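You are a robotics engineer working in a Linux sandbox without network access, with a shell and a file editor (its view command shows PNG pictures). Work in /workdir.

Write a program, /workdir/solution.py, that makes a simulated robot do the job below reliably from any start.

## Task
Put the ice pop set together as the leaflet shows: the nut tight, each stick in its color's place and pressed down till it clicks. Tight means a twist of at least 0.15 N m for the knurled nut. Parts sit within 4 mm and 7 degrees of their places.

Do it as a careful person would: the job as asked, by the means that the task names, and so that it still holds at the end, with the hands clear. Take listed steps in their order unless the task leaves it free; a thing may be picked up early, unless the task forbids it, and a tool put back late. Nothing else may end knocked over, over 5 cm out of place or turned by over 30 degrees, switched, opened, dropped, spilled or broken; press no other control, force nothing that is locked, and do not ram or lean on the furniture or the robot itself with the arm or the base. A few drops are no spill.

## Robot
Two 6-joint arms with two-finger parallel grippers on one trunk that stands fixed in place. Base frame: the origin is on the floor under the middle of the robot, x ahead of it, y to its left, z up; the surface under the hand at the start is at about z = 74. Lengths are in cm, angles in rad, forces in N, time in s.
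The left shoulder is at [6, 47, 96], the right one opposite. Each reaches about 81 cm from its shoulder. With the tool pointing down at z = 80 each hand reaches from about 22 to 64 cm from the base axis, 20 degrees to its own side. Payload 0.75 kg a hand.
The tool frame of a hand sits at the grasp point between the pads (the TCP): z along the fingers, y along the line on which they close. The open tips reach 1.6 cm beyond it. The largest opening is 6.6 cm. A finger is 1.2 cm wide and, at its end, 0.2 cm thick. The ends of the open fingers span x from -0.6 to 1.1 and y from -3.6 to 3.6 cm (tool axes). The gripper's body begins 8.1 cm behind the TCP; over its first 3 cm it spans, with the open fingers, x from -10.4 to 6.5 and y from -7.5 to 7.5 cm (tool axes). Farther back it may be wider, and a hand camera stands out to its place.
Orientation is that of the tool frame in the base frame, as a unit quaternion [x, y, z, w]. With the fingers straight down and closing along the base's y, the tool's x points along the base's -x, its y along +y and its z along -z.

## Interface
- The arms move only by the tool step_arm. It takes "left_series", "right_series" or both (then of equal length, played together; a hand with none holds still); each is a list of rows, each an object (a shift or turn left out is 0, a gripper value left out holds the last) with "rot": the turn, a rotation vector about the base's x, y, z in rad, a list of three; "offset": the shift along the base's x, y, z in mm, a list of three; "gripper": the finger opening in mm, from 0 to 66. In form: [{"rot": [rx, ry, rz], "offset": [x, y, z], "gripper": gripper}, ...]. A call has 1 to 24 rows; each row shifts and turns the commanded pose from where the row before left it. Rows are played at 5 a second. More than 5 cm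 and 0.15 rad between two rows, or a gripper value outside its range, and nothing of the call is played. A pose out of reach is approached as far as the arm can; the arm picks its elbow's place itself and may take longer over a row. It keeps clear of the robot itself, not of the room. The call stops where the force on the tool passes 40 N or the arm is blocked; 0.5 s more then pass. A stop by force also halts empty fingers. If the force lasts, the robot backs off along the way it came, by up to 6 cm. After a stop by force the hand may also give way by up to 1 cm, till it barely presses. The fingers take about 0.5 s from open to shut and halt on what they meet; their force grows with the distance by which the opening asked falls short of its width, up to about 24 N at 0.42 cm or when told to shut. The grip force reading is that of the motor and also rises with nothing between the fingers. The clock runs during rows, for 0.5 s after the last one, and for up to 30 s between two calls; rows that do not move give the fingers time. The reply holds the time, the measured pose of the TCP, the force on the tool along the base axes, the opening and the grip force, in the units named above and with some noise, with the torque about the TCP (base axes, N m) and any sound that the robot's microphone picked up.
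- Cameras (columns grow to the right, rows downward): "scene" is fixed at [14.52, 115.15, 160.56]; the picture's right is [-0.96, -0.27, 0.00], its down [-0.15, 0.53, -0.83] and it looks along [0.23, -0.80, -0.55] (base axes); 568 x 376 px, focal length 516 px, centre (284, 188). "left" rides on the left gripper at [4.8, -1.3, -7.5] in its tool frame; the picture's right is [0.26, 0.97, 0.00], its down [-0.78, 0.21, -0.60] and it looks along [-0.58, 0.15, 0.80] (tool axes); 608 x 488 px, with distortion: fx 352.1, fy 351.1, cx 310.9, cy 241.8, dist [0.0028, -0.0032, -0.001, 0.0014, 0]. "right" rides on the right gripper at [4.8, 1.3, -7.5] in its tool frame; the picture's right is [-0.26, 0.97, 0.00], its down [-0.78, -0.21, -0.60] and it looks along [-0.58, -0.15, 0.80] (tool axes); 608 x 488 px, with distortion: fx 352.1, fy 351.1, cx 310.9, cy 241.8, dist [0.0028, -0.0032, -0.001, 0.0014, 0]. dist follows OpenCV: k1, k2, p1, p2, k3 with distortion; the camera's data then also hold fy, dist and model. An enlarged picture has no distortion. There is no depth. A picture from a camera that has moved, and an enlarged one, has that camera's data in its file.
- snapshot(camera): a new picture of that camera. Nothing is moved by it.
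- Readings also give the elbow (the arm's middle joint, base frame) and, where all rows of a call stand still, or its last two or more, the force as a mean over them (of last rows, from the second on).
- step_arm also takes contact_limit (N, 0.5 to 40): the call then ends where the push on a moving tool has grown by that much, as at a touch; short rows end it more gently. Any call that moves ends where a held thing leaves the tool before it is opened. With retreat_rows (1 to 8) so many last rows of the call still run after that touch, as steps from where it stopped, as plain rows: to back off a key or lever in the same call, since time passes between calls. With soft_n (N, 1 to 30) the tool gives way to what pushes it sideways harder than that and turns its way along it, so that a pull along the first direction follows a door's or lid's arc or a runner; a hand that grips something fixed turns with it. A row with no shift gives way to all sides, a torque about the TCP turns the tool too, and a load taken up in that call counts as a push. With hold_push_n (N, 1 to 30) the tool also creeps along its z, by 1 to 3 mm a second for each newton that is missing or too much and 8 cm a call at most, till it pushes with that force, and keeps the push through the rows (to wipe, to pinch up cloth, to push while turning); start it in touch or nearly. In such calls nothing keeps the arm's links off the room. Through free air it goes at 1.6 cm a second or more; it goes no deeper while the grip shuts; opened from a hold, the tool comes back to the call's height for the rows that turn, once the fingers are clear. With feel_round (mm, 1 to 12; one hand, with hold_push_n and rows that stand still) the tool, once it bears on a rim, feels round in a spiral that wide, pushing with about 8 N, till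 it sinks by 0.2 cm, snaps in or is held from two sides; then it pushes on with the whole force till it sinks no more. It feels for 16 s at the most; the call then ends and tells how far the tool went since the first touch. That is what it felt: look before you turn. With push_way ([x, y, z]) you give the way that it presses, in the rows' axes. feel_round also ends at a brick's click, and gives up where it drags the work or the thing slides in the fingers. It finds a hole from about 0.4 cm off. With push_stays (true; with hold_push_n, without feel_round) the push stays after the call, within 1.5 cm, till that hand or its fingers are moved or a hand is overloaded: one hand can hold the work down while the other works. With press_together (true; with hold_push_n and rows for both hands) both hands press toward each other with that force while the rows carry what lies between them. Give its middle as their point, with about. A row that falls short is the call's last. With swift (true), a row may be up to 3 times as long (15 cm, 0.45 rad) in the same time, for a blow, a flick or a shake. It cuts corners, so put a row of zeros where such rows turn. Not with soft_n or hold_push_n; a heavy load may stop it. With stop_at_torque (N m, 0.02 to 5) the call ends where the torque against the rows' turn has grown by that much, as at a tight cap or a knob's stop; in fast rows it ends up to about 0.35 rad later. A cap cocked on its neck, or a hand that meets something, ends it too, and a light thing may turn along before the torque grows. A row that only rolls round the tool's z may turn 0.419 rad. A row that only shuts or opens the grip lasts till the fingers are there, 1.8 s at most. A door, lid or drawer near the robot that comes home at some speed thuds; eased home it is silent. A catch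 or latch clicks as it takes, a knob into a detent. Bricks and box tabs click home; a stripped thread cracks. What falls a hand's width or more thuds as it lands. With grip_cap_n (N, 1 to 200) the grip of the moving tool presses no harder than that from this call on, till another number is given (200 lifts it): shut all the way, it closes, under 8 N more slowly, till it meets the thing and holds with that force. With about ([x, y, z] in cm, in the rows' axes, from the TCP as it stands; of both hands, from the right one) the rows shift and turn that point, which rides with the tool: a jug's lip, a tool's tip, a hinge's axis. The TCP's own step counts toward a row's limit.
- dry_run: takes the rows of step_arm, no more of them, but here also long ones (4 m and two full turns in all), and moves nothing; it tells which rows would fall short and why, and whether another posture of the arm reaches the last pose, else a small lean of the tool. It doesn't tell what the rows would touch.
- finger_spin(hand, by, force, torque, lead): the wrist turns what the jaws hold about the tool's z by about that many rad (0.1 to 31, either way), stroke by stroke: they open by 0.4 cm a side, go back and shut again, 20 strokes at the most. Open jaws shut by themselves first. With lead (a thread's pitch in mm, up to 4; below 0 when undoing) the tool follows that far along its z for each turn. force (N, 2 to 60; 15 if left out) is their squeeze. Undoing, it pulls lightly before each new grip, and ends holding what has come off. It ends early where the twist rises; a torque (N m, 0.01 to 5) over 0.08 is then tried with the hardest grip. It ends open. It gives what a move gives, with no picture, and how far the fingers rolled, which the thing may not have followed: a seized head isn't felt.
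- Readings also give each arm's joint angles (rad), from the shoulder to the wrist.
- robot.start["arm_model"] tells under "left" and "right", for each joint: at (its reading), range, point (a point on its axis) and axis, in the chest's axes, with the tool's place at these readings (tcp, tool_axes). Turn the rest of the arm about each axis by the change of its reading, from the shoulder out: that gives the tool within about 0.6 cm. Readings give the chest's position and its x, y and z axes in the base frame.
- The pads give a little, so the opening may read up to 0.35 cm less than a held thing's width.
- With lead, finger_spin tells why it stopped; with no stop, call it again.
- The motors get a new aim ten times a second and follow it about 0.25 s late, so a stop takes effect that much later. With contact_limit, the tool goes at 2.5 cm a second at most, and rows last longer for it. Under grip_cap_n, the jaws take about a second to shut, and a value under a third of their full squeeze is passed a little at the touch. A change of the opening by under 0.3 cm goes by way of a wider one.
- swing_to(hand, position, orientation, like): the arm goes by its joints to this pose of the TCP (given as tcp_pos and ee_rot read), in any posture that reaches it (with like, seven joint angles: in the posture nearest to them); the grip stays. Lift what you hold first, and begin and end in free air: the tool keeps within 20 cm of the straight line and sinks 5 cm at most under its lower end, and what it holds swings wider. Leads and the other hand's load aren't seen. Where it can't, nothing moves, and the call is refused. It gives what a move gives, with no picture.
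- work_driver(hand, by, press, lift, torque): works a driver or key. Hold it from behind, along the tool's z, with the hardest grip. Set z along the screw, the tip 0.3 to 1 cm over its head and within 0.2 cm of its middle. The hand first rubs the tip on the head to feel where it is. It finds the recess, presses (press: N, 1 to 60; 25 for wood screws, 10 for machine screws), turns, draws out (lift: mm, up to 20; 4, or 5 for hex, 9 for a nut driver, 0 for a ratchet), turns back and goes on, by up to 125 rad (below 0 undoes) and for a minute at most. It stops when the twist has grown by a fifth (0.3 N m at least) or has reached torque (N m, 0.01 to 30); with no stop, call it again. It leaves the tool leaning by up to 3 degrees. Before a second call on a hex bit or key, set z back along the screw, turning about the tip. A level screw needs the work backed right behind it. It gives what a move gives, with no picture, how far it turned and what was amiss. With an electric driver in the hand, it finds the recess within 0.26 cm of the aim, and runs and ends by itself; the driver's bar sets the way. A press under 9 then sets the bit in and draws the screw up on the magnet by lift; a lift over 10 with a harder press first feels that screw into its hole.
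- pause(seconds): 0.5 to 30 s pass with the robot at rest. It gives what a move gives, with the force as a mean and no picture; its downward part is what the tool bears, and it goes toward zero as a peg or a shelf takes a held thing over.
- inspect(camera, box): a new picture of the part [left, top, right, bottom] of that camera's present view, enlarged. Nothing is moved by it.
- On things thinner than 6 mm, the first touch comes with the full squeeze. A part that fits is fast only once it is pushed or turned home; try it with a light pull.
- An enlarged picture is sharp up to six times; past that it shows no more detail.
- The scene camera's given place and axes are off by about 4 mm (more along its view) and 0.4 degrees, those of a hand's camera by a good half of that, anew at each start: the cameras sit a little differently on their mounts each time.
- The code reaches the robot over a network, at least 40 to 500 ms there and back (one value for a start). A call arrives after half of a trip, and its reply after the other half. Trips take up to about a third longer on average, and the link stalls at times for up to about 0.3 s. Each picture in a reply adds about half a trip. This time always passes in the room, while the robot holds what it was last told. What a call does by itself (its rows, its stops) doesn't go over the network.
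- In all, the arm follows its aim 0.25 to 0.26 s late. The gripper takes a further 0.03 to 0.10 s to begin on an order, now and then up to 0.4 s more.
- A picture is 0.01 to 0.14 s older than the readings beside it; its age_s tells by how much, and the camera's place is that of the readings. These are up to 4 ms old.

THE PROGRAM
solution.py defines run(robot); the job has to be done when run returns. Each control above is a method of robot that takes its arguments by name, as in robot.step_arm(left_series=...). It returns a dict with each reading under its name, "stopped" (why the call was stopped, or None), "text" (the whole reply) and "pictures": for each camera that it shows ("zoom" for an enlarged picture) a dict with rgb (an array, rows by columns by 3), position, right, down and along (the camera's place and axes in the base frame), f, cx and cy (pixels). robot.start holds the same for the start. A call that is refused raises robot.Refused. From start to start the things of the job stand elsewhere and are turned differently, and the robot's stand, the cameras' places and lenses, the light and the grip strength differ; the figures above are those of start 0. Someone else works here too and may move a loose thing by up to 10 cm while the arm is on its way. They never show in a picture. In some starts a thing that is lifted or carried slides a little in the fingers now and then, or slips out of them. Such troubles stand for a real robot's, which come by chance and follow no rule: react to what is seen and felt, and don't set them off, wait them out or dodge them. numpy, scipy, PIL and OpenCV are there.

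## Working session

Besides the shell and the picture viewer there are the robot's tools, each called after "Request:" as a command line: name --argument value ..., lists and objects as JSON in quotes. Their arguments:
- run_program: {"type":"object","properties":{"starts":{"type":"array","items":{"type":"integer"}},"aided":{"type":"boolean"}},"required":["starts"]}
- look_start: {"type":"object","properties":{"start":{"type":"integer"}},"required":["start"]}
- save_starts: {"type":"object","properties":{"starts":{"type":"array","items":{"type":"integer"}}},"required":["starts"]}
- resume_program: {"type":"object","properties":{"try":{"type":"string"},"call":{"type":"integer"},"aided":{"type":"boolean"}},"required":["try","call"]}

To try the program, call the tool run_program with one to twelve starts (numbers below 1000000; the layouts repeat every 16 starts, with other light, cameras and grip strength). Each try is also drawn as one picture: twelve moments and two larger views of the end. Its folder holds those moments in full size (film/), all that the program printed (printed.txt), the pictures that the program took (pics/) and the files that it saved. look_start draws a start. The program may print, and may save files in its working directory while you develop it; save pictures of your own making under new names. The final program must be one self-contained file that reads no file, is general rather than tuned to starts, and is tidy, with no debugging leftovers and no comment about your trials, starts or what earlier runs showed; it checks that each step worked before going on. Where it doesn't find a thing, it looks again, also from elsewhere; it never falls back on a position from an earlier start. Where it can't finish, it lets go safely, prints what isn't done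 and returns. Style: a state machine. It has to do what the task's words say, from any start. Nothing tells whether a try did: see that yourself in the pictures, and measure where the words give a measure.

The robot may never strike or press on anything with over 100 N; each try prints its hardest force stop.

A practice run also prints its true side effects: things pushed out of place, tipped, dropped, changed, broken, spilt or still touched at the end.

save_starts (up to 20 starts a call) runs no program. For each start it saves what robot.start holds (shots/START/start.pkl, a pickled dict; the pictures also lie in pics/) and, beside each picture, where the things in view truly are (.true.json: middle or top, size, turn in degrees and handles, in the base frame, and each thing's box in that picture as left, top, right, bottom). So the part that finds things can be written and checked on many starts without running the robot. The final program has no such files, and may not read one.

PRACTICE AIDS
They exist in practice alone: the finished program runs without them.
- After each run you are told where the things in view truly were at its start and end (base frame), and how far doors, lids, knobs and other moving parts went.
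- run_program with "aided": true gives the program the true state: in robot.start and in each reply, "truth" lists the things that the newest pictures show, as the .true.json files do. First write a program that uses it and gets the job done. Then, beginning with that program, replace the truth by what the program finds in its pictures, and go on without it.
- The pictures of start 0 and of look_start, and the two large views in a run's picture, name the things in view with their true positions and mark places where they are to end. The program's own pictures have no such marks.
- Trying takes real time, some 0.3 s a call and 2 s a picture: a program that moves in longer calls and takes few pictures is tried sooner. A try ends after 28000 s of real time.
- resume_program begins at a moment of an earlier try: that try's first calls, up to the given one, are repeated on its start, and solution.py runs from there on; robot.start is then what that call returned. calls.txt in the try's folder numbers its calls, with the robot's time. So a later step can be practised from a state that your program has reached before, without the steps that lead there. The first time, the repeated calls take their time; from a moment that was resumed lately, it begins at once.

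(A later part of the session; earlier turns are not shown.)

```bash
cd /workdir; cat src/m_job.py
```

```text
# ---------------------------------------------------------------- the state machine

State = enum.Enum('State', 'CALIBRATE SURVEY STAND FRAME NUT SCREW TIGHTEN MOLDS STICKS CHECK RECOVER LEAVE DONE')
LEAFLET = ('blue', 'purple', 'pink', 'pink', 'purple', 'blue')
STROKE, SNUG, TIGHT, FIRM_TWIST, WRIST_FRICTION = 5.4, .1, .15, .35, .1
# The heights above the table at which a part may have come to lie.
FLOORS = (0., 2.7, 7.3, 10.5)
MOST_TROUBLES, MOST_STEPS = 12, 150


def cheapest(choices):
    return min(choices, key=lambda choice: choice.cost, default=NO_CHOICE)


def sits(thing, seat, proud=.4):
    """Whether a thing is in this seat, either way round, or no more than so far above it."""
    off = inv(seat) @ thing.pose
    return (norm(off[:2, 3]) < .5 and abs(off[2, 3]) < proud and off[2, 2] > .98
            and (abs(off[0, 0]) > .98 or thing.shape is NUT))


def nearest_way(T, wanted):
    return min(both_ways(T), key=lambda way: norm(delta(way, wanted)[:3]))


class Job:
    """Each state is a method that does one step and gives the next state."""

    def __init__(self, robot):
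        self.rig = Rig(robot)
        self.left, self.right = self.rig.arms
        self.room = self.planner = self.hands = None
        self.done, self.troubles, self.checks = set(), collections.Counter(), 0

    def run(self, state=State.CALIBRATE):
        for step in itertools.count():
            if state is State.DONE:
                return
            if step == MOST_STEPS:
                state = State.LEAVE
            CHECKPOINT(self, state) #DEBUG
            try:
                state = getattr(self, state.name.lower())()
            except Exception as trouble:
                print(f'{state.name}: {trouble}')
                NOTE('TROUBLE', trouble if isinstance(trouble, Trouble) else traceback.format_exc()) #DEBUG
                self.troubles[state] += 1
                if state is State.LEAVE:
                    state = State.LEAVE if self.troubles[state] < 3 else State.DONE
                elif self.troubles.total() > MOST_TROUBLES:
                    state = State.LEAVE
                else:
                    state = State.RECOVER if self.room else State.CALIBRATE

    # ------------------------------------------------ what is where

    def all(self, shape):
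        return [thing for thing in self.room.things if thing.shape is shape]

    def the(self, shape):
        if not self.all(shape):
            raise Trouble(f'the {NAMES[shape]} has not been found')
        return self.all(shape)[0]

    def seat(self, shape, slot=None):
        height = {FRAME: 0, NUT: FRAME_THICK, MOLD: FRAME_THICK - FLANGE_Z, STICK: FRAME_THICK - FLANGE_Z + MOLD_TOP}
        return self.the(STAND).pose @ shift(*((0, 0) if slot is None else SLOTS[slot]), POST_TOP + height[shape])

    def seated(self, shape, slot=None):
        """The part that is in its place, be it fast or not yet."""
        return next((thing for thing in self.all(shape) if sits(thing, self.seat(shape, slot), .3 if shape is FRAME else 1.)
                     and thing.colour in (None, LEAFLET[slot or 0])), None)

    def assembled(self):
        parts = [self.the(STAND), self.seated(FRAME), self.seated(NUT)]
        parts += [self.seated(shape, slot) for shape in (MOLD, STICK) for slot in range(len(SLOTS))]
        return [part for part in parts if part and part is not self.left.held]

    def loose(self, shape):
        assembled = self.assembled()
        return [thing for thing in self.all(shape) if thing not in assembled]

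    def locate_set(self, views):
        """Corrects the place of the stand and of all that is on it."""
        parts = self.assembled()
        leader = self.the(FRAME if self.seated(FRAME) in parts else STAND)
        on_leader = [inv(leader.pose) @ part.pose for part in parts]
        self.hands.locate(leader, views, turns=[sign * k * 5 * DEG for k in range(1, 19) for sign in (-1, 1)])
        placed = righted(leader.pose)
        for part, T in zip(parts, on_leader):
            part.pose = placed @ T

    def survey_views(self):
        """Views of the whole table; each survey takes them from other places than the one before."""
        views, lap = [], self.troubles.total()
        aside = shift(*rot(EZ * 2.4 * lap) @ EX * 3 * bool(lap))
        for arm in self.rig.arms:
            if not arm.aim_known:
                arm.find_aim()
            arm.move(parking(arm), opening=WIDEST)
        for arm in self.rig.arms:
            for T in survey_poses(arm):
                varied = aside @ T @ turn(EZ * .25 * np.sin(2. * lap))
                arm.move(varied if arm.reaches(varied) else T, pace=4.8)
                views.append(arm.look())
            arm.move(parking(arm))
        return views

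    def find_set(self, views):
        """The stand and the parts that are done, wherever they have been moved together."""
        frame, parts = self.the(FRAME), [self.the(STAND), *self.done]
        on_frame = [inv(frame.pose) @ part.pose for part in parts]

        def fitted(guess):
            T = nearest_way(guess.pose, frame.pose)
            riders = [part.at(T @ on) for part, on in zip(parts, on_frame) if part is not frame]
            return fit(frame.at(T), views_of(guess.middle, views, 10), .8, freedom(tilt=.3, height=.2), riders)

        guesses = [frame] + Plan(views).search(frame.at(shift(z=TABLE + POST_TOP)), POST_TOP + FRAME_THICK, 4)
        seen = max(map(fitted, guesses), key=lambda thing: thing.score)
        NOTE('set', seen.score, delta(frame.pose, seen.pose) / [DEG, DEG, DEG, 1, 1, 1]) #DEBUG
        if seen.score < .5:
            self.done.clear()
            return []
        for part, on in zip(parts, on_frame):
            part.pose = righted(seen.pose) @ on
        return parts

    def take_stock(self, views, expected):
        """Checks the things that were known, searches for all others and maps the table."""
        known = self.find_set(views) if self.done else []
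        for thing in [thing for thing in expected if thing not in known]:
            seen = fit(thing, views_of(thing.middle, views, 10), .5, freedom(tilt=3, height=.3), [t for t in expected if t is not thing])
            NOTE('stock', thing.name, seen.score, seen.in_view) if seen.score < .6 else 0 #DEBUG
            if seen.score > .5 and (thing.shape.radius > 10 or can_rest(seen, known)):
                thing.pose = seen.pose
                known.append(thing)
        finder = Finder(views, known)

        def lacking(shape, count=1, colour=None):
            return count - sum(thing.shape is shape and thing.colour == colour for thing in finder.known)

        if lacking(STAND):
            finder.stand()
        if lacking(FRAME):
            finder.frame()
        if lacking(MOLD, 6):
            finder.upright_molds(lacking(MOLD, 6))
        for board in (MOLD_BOARD, STICK_BOARD):
            if lacking(board):
                finder.board(board)
        Room(views, finder.known)
        for colour in sorted(set(LEAFLET)):
            if lacking(STICK, 2, colour):
                finder.sticks(colour, lacking(STICK, 2, colour))
        for floor in FLOORS:
            if lacking(NUT):
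                finder.nut(floor)
            if lacking(MOLD, 6):
                finder.fallen_molds(lacking(MOLD, 6), floor)
        self.room = Room(views, sorted(finder.known, key=lambda thing: -thing.shape.radius))
        self.planner, self.hands = Planner(self.rig, self.room), Hands(self.rig, self.room)
        NOTE('things', len(finder.known)) #DEBUG

    def shift_aside(self, things, shunned=None, depth=2):
        """Lays one of these things where it is handier, or else one that is in its way; tells whether it did."""
        small = [thing for shape in (MOLD, STICK, NUT) for thing in self.loose(shape)]
        for (grasps, limit), ignored in itertools.product(((grasps_of, 13.), (skew_grasps_of, 40.)), ([], small)[:depth]):
            choice = cheapest(self.planner.take(thing, self.rig.arms, grasps(thing.shape),
                                                self.planner.onto_table(thing, shunned), limit, ignored) for thing in things)
            if choice.thing and not ignored:
                self.hands.pick(choice)
                self.hands.put_down(choice.arm, choice.place)
                return True
            if choice.thing:
                points, wanted = swept(approach(choice.thing.pose @ choice.grasp.tool, choice.way_in), choice.grasp.opening)
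                in_the_way = [thing for thing in small if thing is not choice.thing
                              and (thing.shape.distance(apply(inv(thing.pose), points)) < wanted).any()]
                if self.shift_aside(in_the_way, points, depth - 1):
                    return True
        return False

    def make_handy(self, shape):
        self.the(shape)
        if not self.shift_aside(self.loose(shape)):
            raise Trouble(f'no loose {NAMES[shape]} can be taken')

    # ------------------------------------------------ states

    def calibrate(self):
        """Looks the table over, and learns from these pictures how the joints and the cameras truly sit."""
        views = self.survey_views()
        calibration = Calibration(views, self.rig.arms)
        calibration.by_texture()
        finder = Finder(views)
        plates = finder.stand() + finder.frame()
        molds = finder.upright_molds(6)
        plates += finder.board(STICK_BOARD)
        for thing in plates + molds:
            x, y, z = thing.pose[:3, 3]
            thing.pose = level(x, y, z if thing in molds else TABLE + 1.95 * (thing.shape is FRAME), heading(thing.pose[:, 0]))
        calibration.by_shapes(plates + molds, [freedom(tilt=.03, height=.5 if t in molds else .01) for t in plates + molds])
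        for view in views:
            view.mask_fingers()
        self.take_stock(views, [])
        return State.STAND

    def survey(self):
        self.take_stock(self.survey_views(), self.room.things)
        return State.STAND

    def stand(self):
        """Sets the stand where the left hand can work on it from straight above."""
        stand, arm = self.the(STAND), self.left
        if abs(span(arm, stand.middle) - EASY_SPAN) < 11 or self.seated(FRAME):
            return State.FRAME
        haul = self.planner.haul(stand, arm, LIFTING_SPAN - self.troubles[State.STAND])
        track = np.vstack([apply(stand.pose, ring(11.5 + t, 6.2 + t, 1.6, 0)) + haul * t / 1.5 for t in (0, 1.5 * haul.any())])
        track = spatial.Delaunay(track[:, :2])
        in_the_way = [thing for shape in (MOLD, STICK, NUT) for thing in self.all(shape)
                      if track.find_simplex(apply(thing.pose, shape.cloud)[:, :2]).max() >= 0]
        if self.shift_aside(in_the_way, self.room.cells[track.find_simplex(self.room.cells) >= 0]):
            return State.STAND
        choice = self.planner.take(stand, [arm], grasps_of(STAND), self.planner.onto_table(stand), 20.)
        if not choice.thing:
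            raise Trouble('the stand cannot be taken')
        self.hands.seize(choice)
        NOTE('haul', haul, span(arm, stand.middle)) #DEBUG
        if haul.any():
            arm.move(pose(None, haul + EZ * .5) @ arm.tool, pace=1.)
        arm.move(shift(z=4) @ arm.tool, pace=1.)
        self.hands.inspect_load(arm)
        self.hands.put_down(arm, choice.place)
        return State.STAND

    def frame(self):
        frame, arm = self.the(FRAME), self.left
        if self.seated(FRAME):
            self.done.add(frame)
            return State.NUT
        choice = self.planner.take(frame, [arm], grasps_by(FRAME, 'middle'), self.planner.into(frame, [self.seat(FRAME)], 5), 15.)
        if not choice.thing:
            self.make_handy(FRAME)
            return State.FRAME
        views = []
        for back in (7., 0.):
            self.hands.travel(arm, shift(z=5) @ choice.place @ choice.grasp.tool @ shift(x=back), WIDEST)
            views.append(arm.look())

        def sight(view):
            self.hands.locate(self.the(STAND), [view], .5, freedom(.1, .15, .3, .02))
            return nearest_way(self.seat(FRAME), choice.place)

        self.locate_set(views)
        self.hands.pick(choice)
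        self.hands.travel(arm, self.hands.holding_at(arm, nearest_way(self.seat(FRAME), choice.place), 4))
        place = self.hands.put_on_pins(arm, sight, STUD_TOP - POST_TOP + .35, [(.85, 1.2), (-.3, .25)])
        self.hands.let_go(arm)
        frame.pose = place
        self.locate_set([arm.look()])
        return State.FRAME

    def over_stud(self, wrist):
        """The nut's seat, turned so that the left hand holds the nut there with its last joint at this angle."""
        seat = self.seat(NUT)
        return seat @ turn(EZ * (self.left.link.inverse(seat @ BY_TOP.tool)[5] - wrist))

    def sight_stud(self, view):
        self.locate_set([view])
        stud = fit(Thing(STUD, self.over_stud(-STROKE / 2)), [view], .25, freedom(.1, .1, .1, .03), self.all(NUT) + self.all(FRAME))
        NOTE('stud', stud.score, (stud.pose - self.seat(NUT))[:3, 3]) #DEBUG
        return stud.pose

    def nut(self):
        nut, arm = self.the(NUT), self.left
        if self.seated(NUT):
            return State.MOLDS if nut in self.done else State.SCREW
        nut.pose = righted(nut.pose)
        choice = self.planner.take(nut, [arm], grasps_by(NUT, 'top'), lambda *_: (0, self.seat(NUT)))
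        if not choice.thing:
            self.make_handy(NUT)
            return State.NUT
        self.hands.pick(choice)
        arm.in_hand = arm.in_hand @ choice.grasp.tool @ inv(BY_TOP.tool)
        self.hands.travel(arm, self.hands.holding_at(arm, self.over_stud(-STROKE / 2), 5.5))
        place = self.hands.put_on_pins(arm, self.sight_stud, STUD_TOP - POST_TOP - FRAME_THICK + .35, [(.35, .7)])
        arm.roll(STROKE, stop_at_torque=SNUG)
        NOTE('nut started', self.hands.offset(arm, place), arm.read('ft_force'), arm.twist) #DEBUG
        self.hands.let_go(arm)
        nut.pose = shift(z=.5) @ place
        return State.SCREW

    def take_nut(self, wrist):
        """Takes the nut on its stud, with the last joint at this angle."""
        arm = self.left
        if norm(arm.tool[:3, 3] - self.the(NUT).middle) > 2:
            self.hands.travel(arm, self.over_stud(wrist) @ BY_TOP.tool @ shift(z=-3), BY_TOP.opening)
        self.locate_set([arm.look()])
        goal = self.over_stud(wrist) @ BY_TOP.tool
        if norm(delta(goal, arm.tool)[3:]) > .5:
            arm.move(goal, pace=1.)
        arm.settle(goal, tolerance=.1)
        if abs(arm.grip(0) - BY_TOP.width) > .3:
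            raise Trouble('the nut is not on its stud')

    def screw(self):
        """Runs the nut down stroke by stroke; a light push keeps the stand from turning along."""
        arm = self.left
        for _ in range(12):
            self.take_nut(-STROKE / 2)
            arm.nudge([-EZ * .4] * 2)
            free = arm.roll(STROKE, stop_at_torque=SNUG)
            NOTE('stroke', free, arm.q[5], (arm.tool - self.seat(NUT))[:3, 3], arm.read('ft_force'), arm.twist) #DEBUG
            if not free:
                self.hands.let_go(arm)
                return State.TIGHTEN
            arm.nudge([EZ * .8])
            arm.grip(BY_TOP.opening)
            arm.roll(-STROKE)
        raise Trouble('the nut does not run down')

    def tighten(self):
        """Sees that the nut is down on the frame, and turns it in small steps till it takes a firm twist."""
        arm, nut = self.left, self.the(NUT)
        views = [arm.look()]
        self.locate_set(views)
        seen = max((fit(nut.at(shift(z=z) @ self.seat(NUT)), views, .3, freedom(.1, 1, .02, .3)) for z in (0, .4, .8)),
                   key=lambda thing: thing.score)
        NOTE('nut height', seen.score, delta(self.seat(NUT), seen.pose)[3:], keep=[seen]) #DEBUG
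        if seen.score < .3:
            raise Trouble('the nut is not on its stud')
        nut.pose, twists = seen.pose, [0]
        if not sits(nut, self.seat(NUT), .3):
            return State.SCREW
        self.take_nut(-1.)
        arm.nudge([-EZ * .4] * 3)
        while len(twists) < 40 and np.mean(twists[-2:]) < FIRM_TWIST:
            arm.roll(.03 if twists[-1] > TIGHT else .07)
            twists.append(arm.twist)
        NOTE('tighten', np.array(twists), arm.read('ft_force')) #DEBUG
        arm.roll(-.03)
        arm.nudge([EZ * 1.2])
        self.hands.let_go(arm)
        if np.mean(sorted(twists)[-3:]) < TIGHT + WRIST_FRICTION:
            return State.SCREW
        self.done.add(nut)
        return State.MOLDS

    def bring_over(self, place, height):
        """Carries the left hand's load over a place in the set, looks at both and gives the corrected place."""
        arm, on_stand = self.left, inv(self.the(STAND).pose) @ place
        if height:
            self.hands.travel(arm, self.hands.holding_at(arm, place, height))
        self.locate_set([self.hands.inspect_load(arm)])
        return self.the(STAND).pose @ on_stand

    def molds(self):
        arm, choice = self.left, NO_CHOICE
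        self.done.update(part for part in self.assembled() if part.shape is MOLD)
        seats = [self.seat(MOLD, slot) for slot in range(len(SLOTS)) if not self.seated(MOLD, slot)]
        if not seats:
            return State.STICKS
        for mold in self.loose(MOLD):
            choice = cheapest([choice, self.planner.take(mold, [arm], grasps_by(MOLD, 'neck'),
                                                         self.planner.into(mold, seats, 10), min(choice.cost, 9.))])
        if not choice.thing:
            self.make_handy(MOLD)
            return State.MOLDS
        self.hands.pick(choice)
        place = choice.place
        for _ in range(3):
            place = self.bring_over(place, 10)
            self.hands.lower(arm, place, 7., .2)
            if self.hands.sink(arm, place, 4.5, 2.):
                self.hands.lower(arm, place, 2., .1, EZ * FLANGE_Z)
                if self.hands.sink(arm, place, -.1):
                    self.hands.let_go(arm, 1.)
                    choice.thing.pose = place
                    self.hands.locate(choice.thing, [arm.look()], reach=.4)
                    choice.thing.pose = place
                    return State.MOLDS
        raise Trouble('the mold does not go into its slot')

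    def sticks(self):
        arm, choice = self.left, NO_CHOICE
        waiting = [slot for slot in range(len(SLOTS)) if self.seated(STICK, slot) not in self.done]
        if not waiting:
            return State.CHECK
        for slot in waiting:
            if self.seated(STICK, slot):
                return self.press_again(slot)

        def into_mold(stick):
            return self.planner.into(stick, [self.seat(STICK, slot) for slot in waiting if LEAFLET[slot] == stick.colour], 7)

        for stick in self.loose(STICK):
            for hand, grasps, sequel in ((arm, grasps_by(STICK, 'handle'), into_mold(stick)),
                                         (self.right, grasps_of(STICK), self.planner.hand_over)):
                choice = cheapest([choice, self.planner.take(stick, [hand], grasps, sequel, min(choice.cost, 9.))])
        if not choice.thing:
            self.make_handy(STICK)
            return State.STICKS
        stick, place = choice.thing, choice.place
        self.hands.pick(choice)
        if choice.arm is not arm:
            self.hands.pass_over(*choice.place)
            _, place = into_mold(stick)(arm, BY_HANDLE._replace(tool=inv(arm.in_hand)), np.inf)
            if place is None:
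                raise Trouble('the mold is out of reach')
        place, snaps = self.bring_over(place, 7), self.rig.snaps
        self.hands.lower(arm, place, 6., .2, EZ * BLADE_END)
        for _ in range(4):
            self.hands.lower(arm, place, 1., .07)
            self.hands.press_home(arm, place)
            if self.rig.snaps > snaps:
                self.hands.let_go(arm)
                stick.pose = place
                self.done.add(stick)
                return State.STICKS
            arm.move(shift(z=2.5) @ arm.tool, pace=1.)
            place = self.bring_over(place, 0)
        raise Trouble('the stick does not click')

    def press_again(self, slot):
        """Presses on a stick that stands in its mold but may not be home."""
        stick = self.seated(STICK, slot)
        place = nearest_way(self.seat(STICK, slot), stick.pose)
        choice = self.planner.take(stick, [self.left], grasps_by(STICK, 'handle'), self.planner.into(stick, [place], 0))
        if not choice.thing:
            raise Trouble('the stick cannot be taken')
        self.hands.seize(choice)
        try:
            self.hands.press_home(self.left, place)
        finally:
            self.hands.let_go(self.left)
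        stick.pose = place
        self.done.add(stick)
        return State.STICKS

    def check(self):
        """Looks the finished set over from all sides."""
        views = self.hands.look_around(self.left, self.the(NUT).middle, 4, 21.)
        self.locate_set(views)
        self.checks += 1
        for part in self.assembled()[2:]:
            seen = fit(part, views, .6, freedom(3, 3, .3, .3), self.room.but(part))
            NOTE('check', part.name, seen.score, seen.in_view, delta(part.pose, seen.pose) / [DEG, DEG, DEG, 1, 1, 1]) #DEBUG
            if seen.score < (.15 if part.shape is MOLD else .4):
                self.done.discard(part)
                raise Trouble(f'a {part.name} has left its place')
            if part.shape is STICK and not sits(seen, part.pose, .25):
                self.done.discard(part)
        return State.STICKS if self.lacks() and self.checks < 3 else State.LEAVE

    def lacks(self):
        """What is not done, in words."""
        count = collections.Counter(part.shape for part in self.done)
        return [words.format(wanted - count[shape]) for shape, wanted, words in (
            (FRAME, 1, 'the frame is not on the stand'), (NUT, 1, 'the nut is not tight'),
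            (MOLD, 6, '{} of the molds not in the frame'), (STICK, 6, '{} of the sticks not pressed home')) if count[shape] < wanted]

    def recover(self):
        """Empties and parks both hands, so that the table can be looked over anew."""
        self.empty_hands(self.troubles[State.RECOVER] % 3 < 2)
        return State.SURVEY

    def leave(self):
        if self.room:
            self.empty_hands(not self.troubles[State.LEAVE])
        return State.DONE

    def empty_hands(self, by_plan):
        """Parks the hands; a load is put down first, on a spot chosen for it or else right below."""
        for arm in self.rig.arms:
            if arm.held and (arm.grip(0) < EMPTY or (arm is self.left and arm.held is self.right.held)):
                arm.held = None
            if not arm.held:
                if norm(arm.tool[:3, 3] - parking(arm)[:3, 3]) > 4:
                    self.hands.let_go(arm, .6)
                self.hands.park(arm)
        for arm in self.rig.arms:
            if arm.held and by_plan:
                grasp = Grasp(inv(arm.in_hand), arm.opening, min(arm.opening + 1.2, WIDEST), 0, None)
                _, place = self.planner.onto_table(arm.held)(arm, grasp, np.inf)
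                self.hands.put_down(arm, arm.taken_from if place is None else place)
            elif arm.held:
                self.hands.lay_down(arm)
            self.hands.park(arm)


def run(robot):
    job = Job(robot)
    job.run()
    print('Not done: ' + '; '.join(job.lacks()) if job.lacks() else 'The ice pop set is put together.')
```

```bash
cd /workdir; cat src/l_hands.py
```

```text
# ---------------------------------------------------------------- handling things

EMPTY = .1
# Where a part is tried on its pins, one after the other: shifts along x and y, and a turn.
PECKS = [(0, 0, 0)] * 2 + [(*(rot(EZ * 2.4 * k) @ EX)[:2] * (.07 + .01 * k), (k % 3 - 1) * .04 * k * DEG) for k in range(13)]


def parking(arm):
    return around_shoulder(arm, .55, 32, 28, 0., -.2)


class Hands:
    """Carries out what the planner has chosen, and checks each move by sight and touch."""

    def __init__(self, rig, room):
        self.rig, self.room = rig, room

    @staticmethod
    def bulk(arm):
        """Points on the hand and on its load, in the tool frame."""
        points = hand_points(WIDEST)[0]
        return np.vstack([points, apply(arm.in_hand, arm.held.shape.cloud)]) if arm.held else points

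    def raised(self, arm, T, floor):
        """A pose with the hand and its load above a level; it is drawn toward the shoulder if it has to be."""
        inward = arm.link.shoulder + unit((T[:3, 3] - arm.link.shoulder) * [1, 1, 0]) * 40 - T[:3, 3]
        upright = unit(np.cross(T[:3, 2], -EZ)) * tilt_of(T)
        for pull, right in sorted(itertools.product(np.linspace(0, 1, 11), repeat=2), key=lambda s: s[0] + 2 * s[1]):
            goal = moved(T, np.r_[upright * right, inward * [pull, pull, 0]])
            goal = shift(z=max(floor - apply(goal, self.bulk(arm))[:, 2].min(), 0)) @ goal
            if arm.reaches(goal):
                break
        return goal

    def travel(self, arm, goal, opening=None):
        """Goes to a pose over the top of the things on the way."""
        start = arm.tool
        line = np.linspace(start[:2, 3], goal[:2, 3], 20)
        floor = 2.5 + max([TABLE + 9] + [apply(thing.pose, thing.shape.cloud)[:, 2].max() for thing in self.room.but(arm.held)
                                         if norm(line - thing.middle[:2], axis=1).min() < 20])
        for extra in range(0, 10, 2):
            up, over = (self.raised(arm, T, floor + extra) for T in (start, goal))
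            postures = arm.path(arm.solve(up), arm.solve(over), 5.)
            if min(apply(arm.link.forward(q), self.bulk(arm))[:, 2].min() for q in postures) > floor - 1:
                break
        if not arm.aim_known:
            arm.move(up)
            arm.find_aim()
        arm.bias = np.zeros(6)
        arm.move(up, over, goal, pace=3. if arm.held else 4.5, opening=opening)

    def park(self, arm):
        if norm(arm.tool[:3, 3] - parking(arm)[:3, 3]) > 4:
            self.travel(arm, parking(arm), None if arm.held else WIDEST)

    def make_room(self, arm, point):
        """Parks the other arm if it is anywhere near the way to a point."""
        other = self.rig.right if arm is self.rig.left else self.rig.left
        if norm(np.linspace(arm.tool[:2, 3], point[:2], 9) - other.tool[:2, 3], axis=1).min() < 36:
            self.park(other)

    def locate(self, thing, views, reach=.8, free=RESTING, turns=()):
        """Corrects the place of a thing that rests where it was seen before; it may have turned by one of these angles."""
        for angle in (0, *turns):
            seen = fit(thing.at(thing.pose @ turn(EZ * angle)), views, reach, free, self.room.but(thing))
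            NOTE('locate', thing.name, thing.colour, seen.score, seen.in_view, delta(thing.pose, seen.pose) / [DEG, DEG, DEG, 1, 1, 1], keep=[seen]) if angle == 0 or seen.score > .55 else 0 #DEBUG
            if (seen.score > .55 and seen.in_view > 15) if angle else (seen.score > .45 or seen.in_view < 2):
                thing.pose = seen.pose
                return
        raise Trouble(f'the {thing.name} is not where it was')

    def inspect_load(self, arm, reach=.8):
        """Finds how the load sits in the fingers, also if it has slid or turned; gives the view that showed it."""
        view, thing = arm.look(), arm.held
        if arm.opening < EMPTY:
            raise Trouble(f'the {thing.name} has slipped out of the fingers')
        loose = np.r_[np.array([.2, .2, .2] if thing.shape is NUT else [4, 12, 4]) * DEG, .4, .2, .4]

        def slid(step):
            T = view.tool @ shift(z=1) @ moved(np.eye(4), step) @ shift(z=-1) @ arm.in_hand
            return fit(thing.at(T), [view], reach, loose, axes=view.tool[:3, :3])

        seen = slid(np.zeros(6))
        if seen.score < .5:
            NOTE('load at first', seen.score) #DEBUG
            others = [slid(step * size) for step in np.diag([.1, .12, .1, .5, .1, .5]) for size in (-4, -3, -2, -1, 1, 2, 3, 4)]
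            seen = max([seen] + others, key=lambda guess: guess.score + .06 * (guess is seen))
        NOTE('load', thing.name, seen.score, seen.in_view, delta(arm.in_hand, inv(view.tool) @ seen.pose) / [DEG, DEG, DEG, 1, 1, 1], arm.opening, keep=[seen]) #DEBUG
        if seen.score < .25:
            raise Trouble(f'the {thing.name} is not in the fingers as it should be')
        arm.in_hand, thing.pose = inv(view.tool) @ seen.pose, seen.pose
        return view

    def close_on(self, arm, thing, grasp, way):
        """Goes in from the standoff and shuts the fingers."""
        goal = thing.pose @ grasp.tool
        arm.move(pose(None, way * .46) @ goal, pace=2.)
        arm.settle(pose(None, way * .46) @ goal, tolerance=.15)
        arm.move(goal, pace=1.)
        arm.settle(goal, tolerance=.15, tries=2)
        width = arm.grip(0)
        NOTE('grip', thing.name, grasp.part, grasp.width, width, delta(goal, arm.tool) / [DEG, DEG, DEG, 1, 1, 1]) #DEBUG
        if width < EMPTY or abs(width - grasp.width) > .62:
            arm.grip(grasp.opening)
            raise Trouble(f'the fingers missed the {thing.name}')
        arm.held, arm.in_hand, arm.taken_from = thing, inv(arm.tool) @ thing.pose, thing.pose
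        arm.in_hand[1, 3] = inv(grasp.tool)[1, 3]

    def seize(self, choice):
        arm, thing, grasp = choice.arm, choice.thing, choice.grasp
        NOTE('seize', thing.name, thing.colour, thing.middle, arm.side, grasp.part, grasp.width, 'tilt', tilt_of(thing.pose @ grasp.tool) / DEG, 'then', tilt_of((choice.place[0] if len(choice.place) == 2 else choice.place) @ grasp.tool) / DEG, 'cost', choice.cost, choice.way_out) #DEBUG
        self.make_room(arm, thing.middle)
        self.travel(arm, pose(None, choice.way_in) @ thing.pose @ grasp.tool, grasp.opening)
        self.locate(thing, [arm.look()])
        self.close_on(arm, thing, grasp, choice.way_in)

    def pick(self, choice):
        self.seize(choice)
        choice.arm.move(pose(None, choice.way_out) @ choice.arm.tool, pace=1.5)
        self.inspect_load(choice.arm)

    @staticmethod
    def holding_at(arm, place, height):
        """The tool's pose that has the load at a height over a place."""
        return shift(z=height) @ place @ inv(arm.in_hand)

    @staticmethod
    def offset(arm, place):
        return (arm.tool @ arm.in_hand - place)[:3, 3]

    def lower(self, arm, place, height, tolerance, point=(0, 0, 0)):
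        """Brings the load to a height over its place, with one of its points as exact as asked."""
        goal = self.holding_at(arm, place, height)
        arm.move(goal, pace=1.5)
        arm.settle(goal, apply(arm.in_hand, point), tolerance)

    def sink(self, arm, place, *heights):
        """Lowers the load gently through these heights over its place; tells whether it met nothing on the way."""
        for height in heights:
            arm.move(self.holding_at(arm, place, height), pace=.6)
            NOTE('sink', arm.held.name, height, self.offset(arm, place)) #DEBUG
            if self.offset(arm, place)[2] > height + .9:
                return False
        return True

    def put_on_pins(self, arm, sight, clear, stages):
        """Lowers the load onto pins from a clear height; if it lands on top, it is tried again a little to the side.

        sight(view) tells the load's place. A stage is a height to aim for and one that the load has to pass.
        """
        hover = arm.tool
        for x, y, yaw in PECKS:
            place = sight(self.inspect_load(arm, .5))
            start = place @ level(x, y, clear, yaw)
            self.lower(arm, start, .55, .07)
            arm.move(self.holding_at(arm, start, 0), pace=.3)
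            NOTE('peck', x, y, self.offset(arm, place) @ arm.tool[:3, :3]) #DEBUG
            trim, height = -.7 * self.offset(arm, start), clear
            for aim, mark in stages:
                arm.nudge([trim] + [EZ * (aim - height) / 4] * 4)
                NOTE('  down', aim, self.offset(arm, place) @ arm.tool[:3, :3], self.offset(arm, place)[2], arm.read('ft_force')) #DEBUG
                trim, height = 0 * trim, aim
                if self.offset(arm, place)[2] > mark:
                    break
            else:
                return place
            arm.move(shift(z=1.5) @ arm.tool, hover, pace=1.)
        raise Trouble(f'the {arm.held.name} does not go on')

    def press_home(self, arm, place):
        """Presses the load down, ever harder and with a wiggle, till it snaps in."""
        snaps, circle = self.rig.snaps, np.diff(np.vstack([0 * EZ, disc(1, 0, n=8), EX, 0 * EZ]), axis=0)
        arm.move(self.holding_at(arm, place, -.4), pace=.3)
        for radius, deeper in ((0, .3), (.2, .2), (.35, .2), (0, .5)):
            NOTE('press', self.rig.snaps > snaps, delta(place, arm.tool @ arm.in_hand) / [DEG, DEG, DEG, 1, 1, 1], arm.read('ft_force')) #DEBUG
            if self.rig.snaps > snaps:
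                break
            arm.nudge([-EZ * deeper, *(circle * radius if radius else [])])
        arm.move(arm.tool, pace=1.)

    def let_go(self, arm, spare=1.2):
        """Opens the fingers and draws them back along their length."""
        if arm.held:
            arm.held.pose, arm.held = arm.tool @ arm.in_hand, None
        arm.grip(min(arm.opening + spare, WIDEST))
        backs = [arm.tool @ shift(z=-back) for back in (STANDOFF, 3., 1.5)]
        arm.move(*[T for T in backs if arm.reaches(T, slack=0)][:1], pace=2.)

    def put_down(self, arm, place):
        thing = arm.held
        self.make_room(arm, place[:3, 3])
        self.travel(arm, self.holding_at(arm, place, 3.5))
        self.inspect_load(arm, .5)
        self.lower(arm, place, 2., .2)
        if not self.sink(arm, place, .9, -.15):
            self.room.bare &= ~self.room.footprint([thing.at(place)])
            raise Trouble(f'the {thing.name} does not come down to the table')
        self.let_go(arm, 2.)
        thing.pose = place
        self.find_again(arm, thing)

    def lay_down(self, arm):
        """Lowers the load where it is, till it bears on something, and lets it go."""
        drop = apply(arm.tool, self.bulk(arm))[:, 2].min() - TABLE
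        self.rig.play({arm: [{'offset': [0, 0, -drop / 2]}] * 20}, may_stop=True, contact_limit=12)
        arm.lose_aim()
        self.let_go(arm)

    def find_again(self, arm, thing):
        """Looks from several sides how a thing has come to lie."""
        views = [arm.look()] + self.look_around(arm, thing.middle, 2)
        seen = fit(thing, views, 1.6, FREE, self.room.but(thing))
        NOTE('again', thing.name, seen.score, delta(thing.pose, seen.pose) / [DEG, DEG, DEG, 1, 1, 1], keep=[seen]) #DEBUG
        if seen.score < .45 or not can_rest(seen, self.room.but(thing)):
            raise Trouble(f'the {thing.name} did not stay where it was put')
        thing.pose = righted(seen.pose) if thing.shape in (NUT, STAND) else seen.pose

    def look_around(self, arm, point, count, height=18.):
        """Views of a point from different sides."""
        bearing, views = heading(point - arm.link.shoulder), []
        for spin in np.linspace(-1, 1, count) * (.3 + .45 * count) * (1 if arm.q[5] > 0 else -1):
            for lean in (0, .3, .6):
                T = downward(point * [1, 1, 0] + EZ * (TABLE + height), bearing + spin, lean, bearing)
                T = pose(None, -rot(EZ * (bearing + spin)) @ EX * .45 * (T[2, 3] - point[2]) - rot(EZ * bearing) @ EX * lean * 12) @ T
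                if arm.reaches(T) and self.room.hand_gap([T], WIDEST, self.room.but(arm.held)) > 1:
                    self.travel(arm, T, None if arm.held else WIDEST)
                    views.append(arm.look())
                    break
        return views

    def pass_over(self, place, taking):
        """The left hand takes the right hand's stick by its handle."""
        left, right = self.rig.arms
        stick = right.held
        self.make_room(right, place[:3, 3])
        self.travel(right, self.holding_at(right, place, 0))
        self.inspect_load(right, .5)
        self.travel(left, stick.pose @ taking.tool @ shift(z=-STANDOFF - 1), taking.opening)
        seen = fit(stick, [left.look()], 1.2, freedom(3, 3, .4, .4))
        NOTE('meet', seen.score, delta(stick.pose, seen.pose) / [DEG, DEG, DEG, 1, 1, 1], keep=[seen]) #DEBUG
        if seen.score < .35:
            raise Trouble('the left hand does not see the stick')
        stick.pose = seen.pose
        self.close_on(left, stick, taking, stick.pose[:3, 2] * STANDOFF)
        left.taken_from = right.taken_from
        self.let_go(right, 2.)
        self.inspect_load(left)
```

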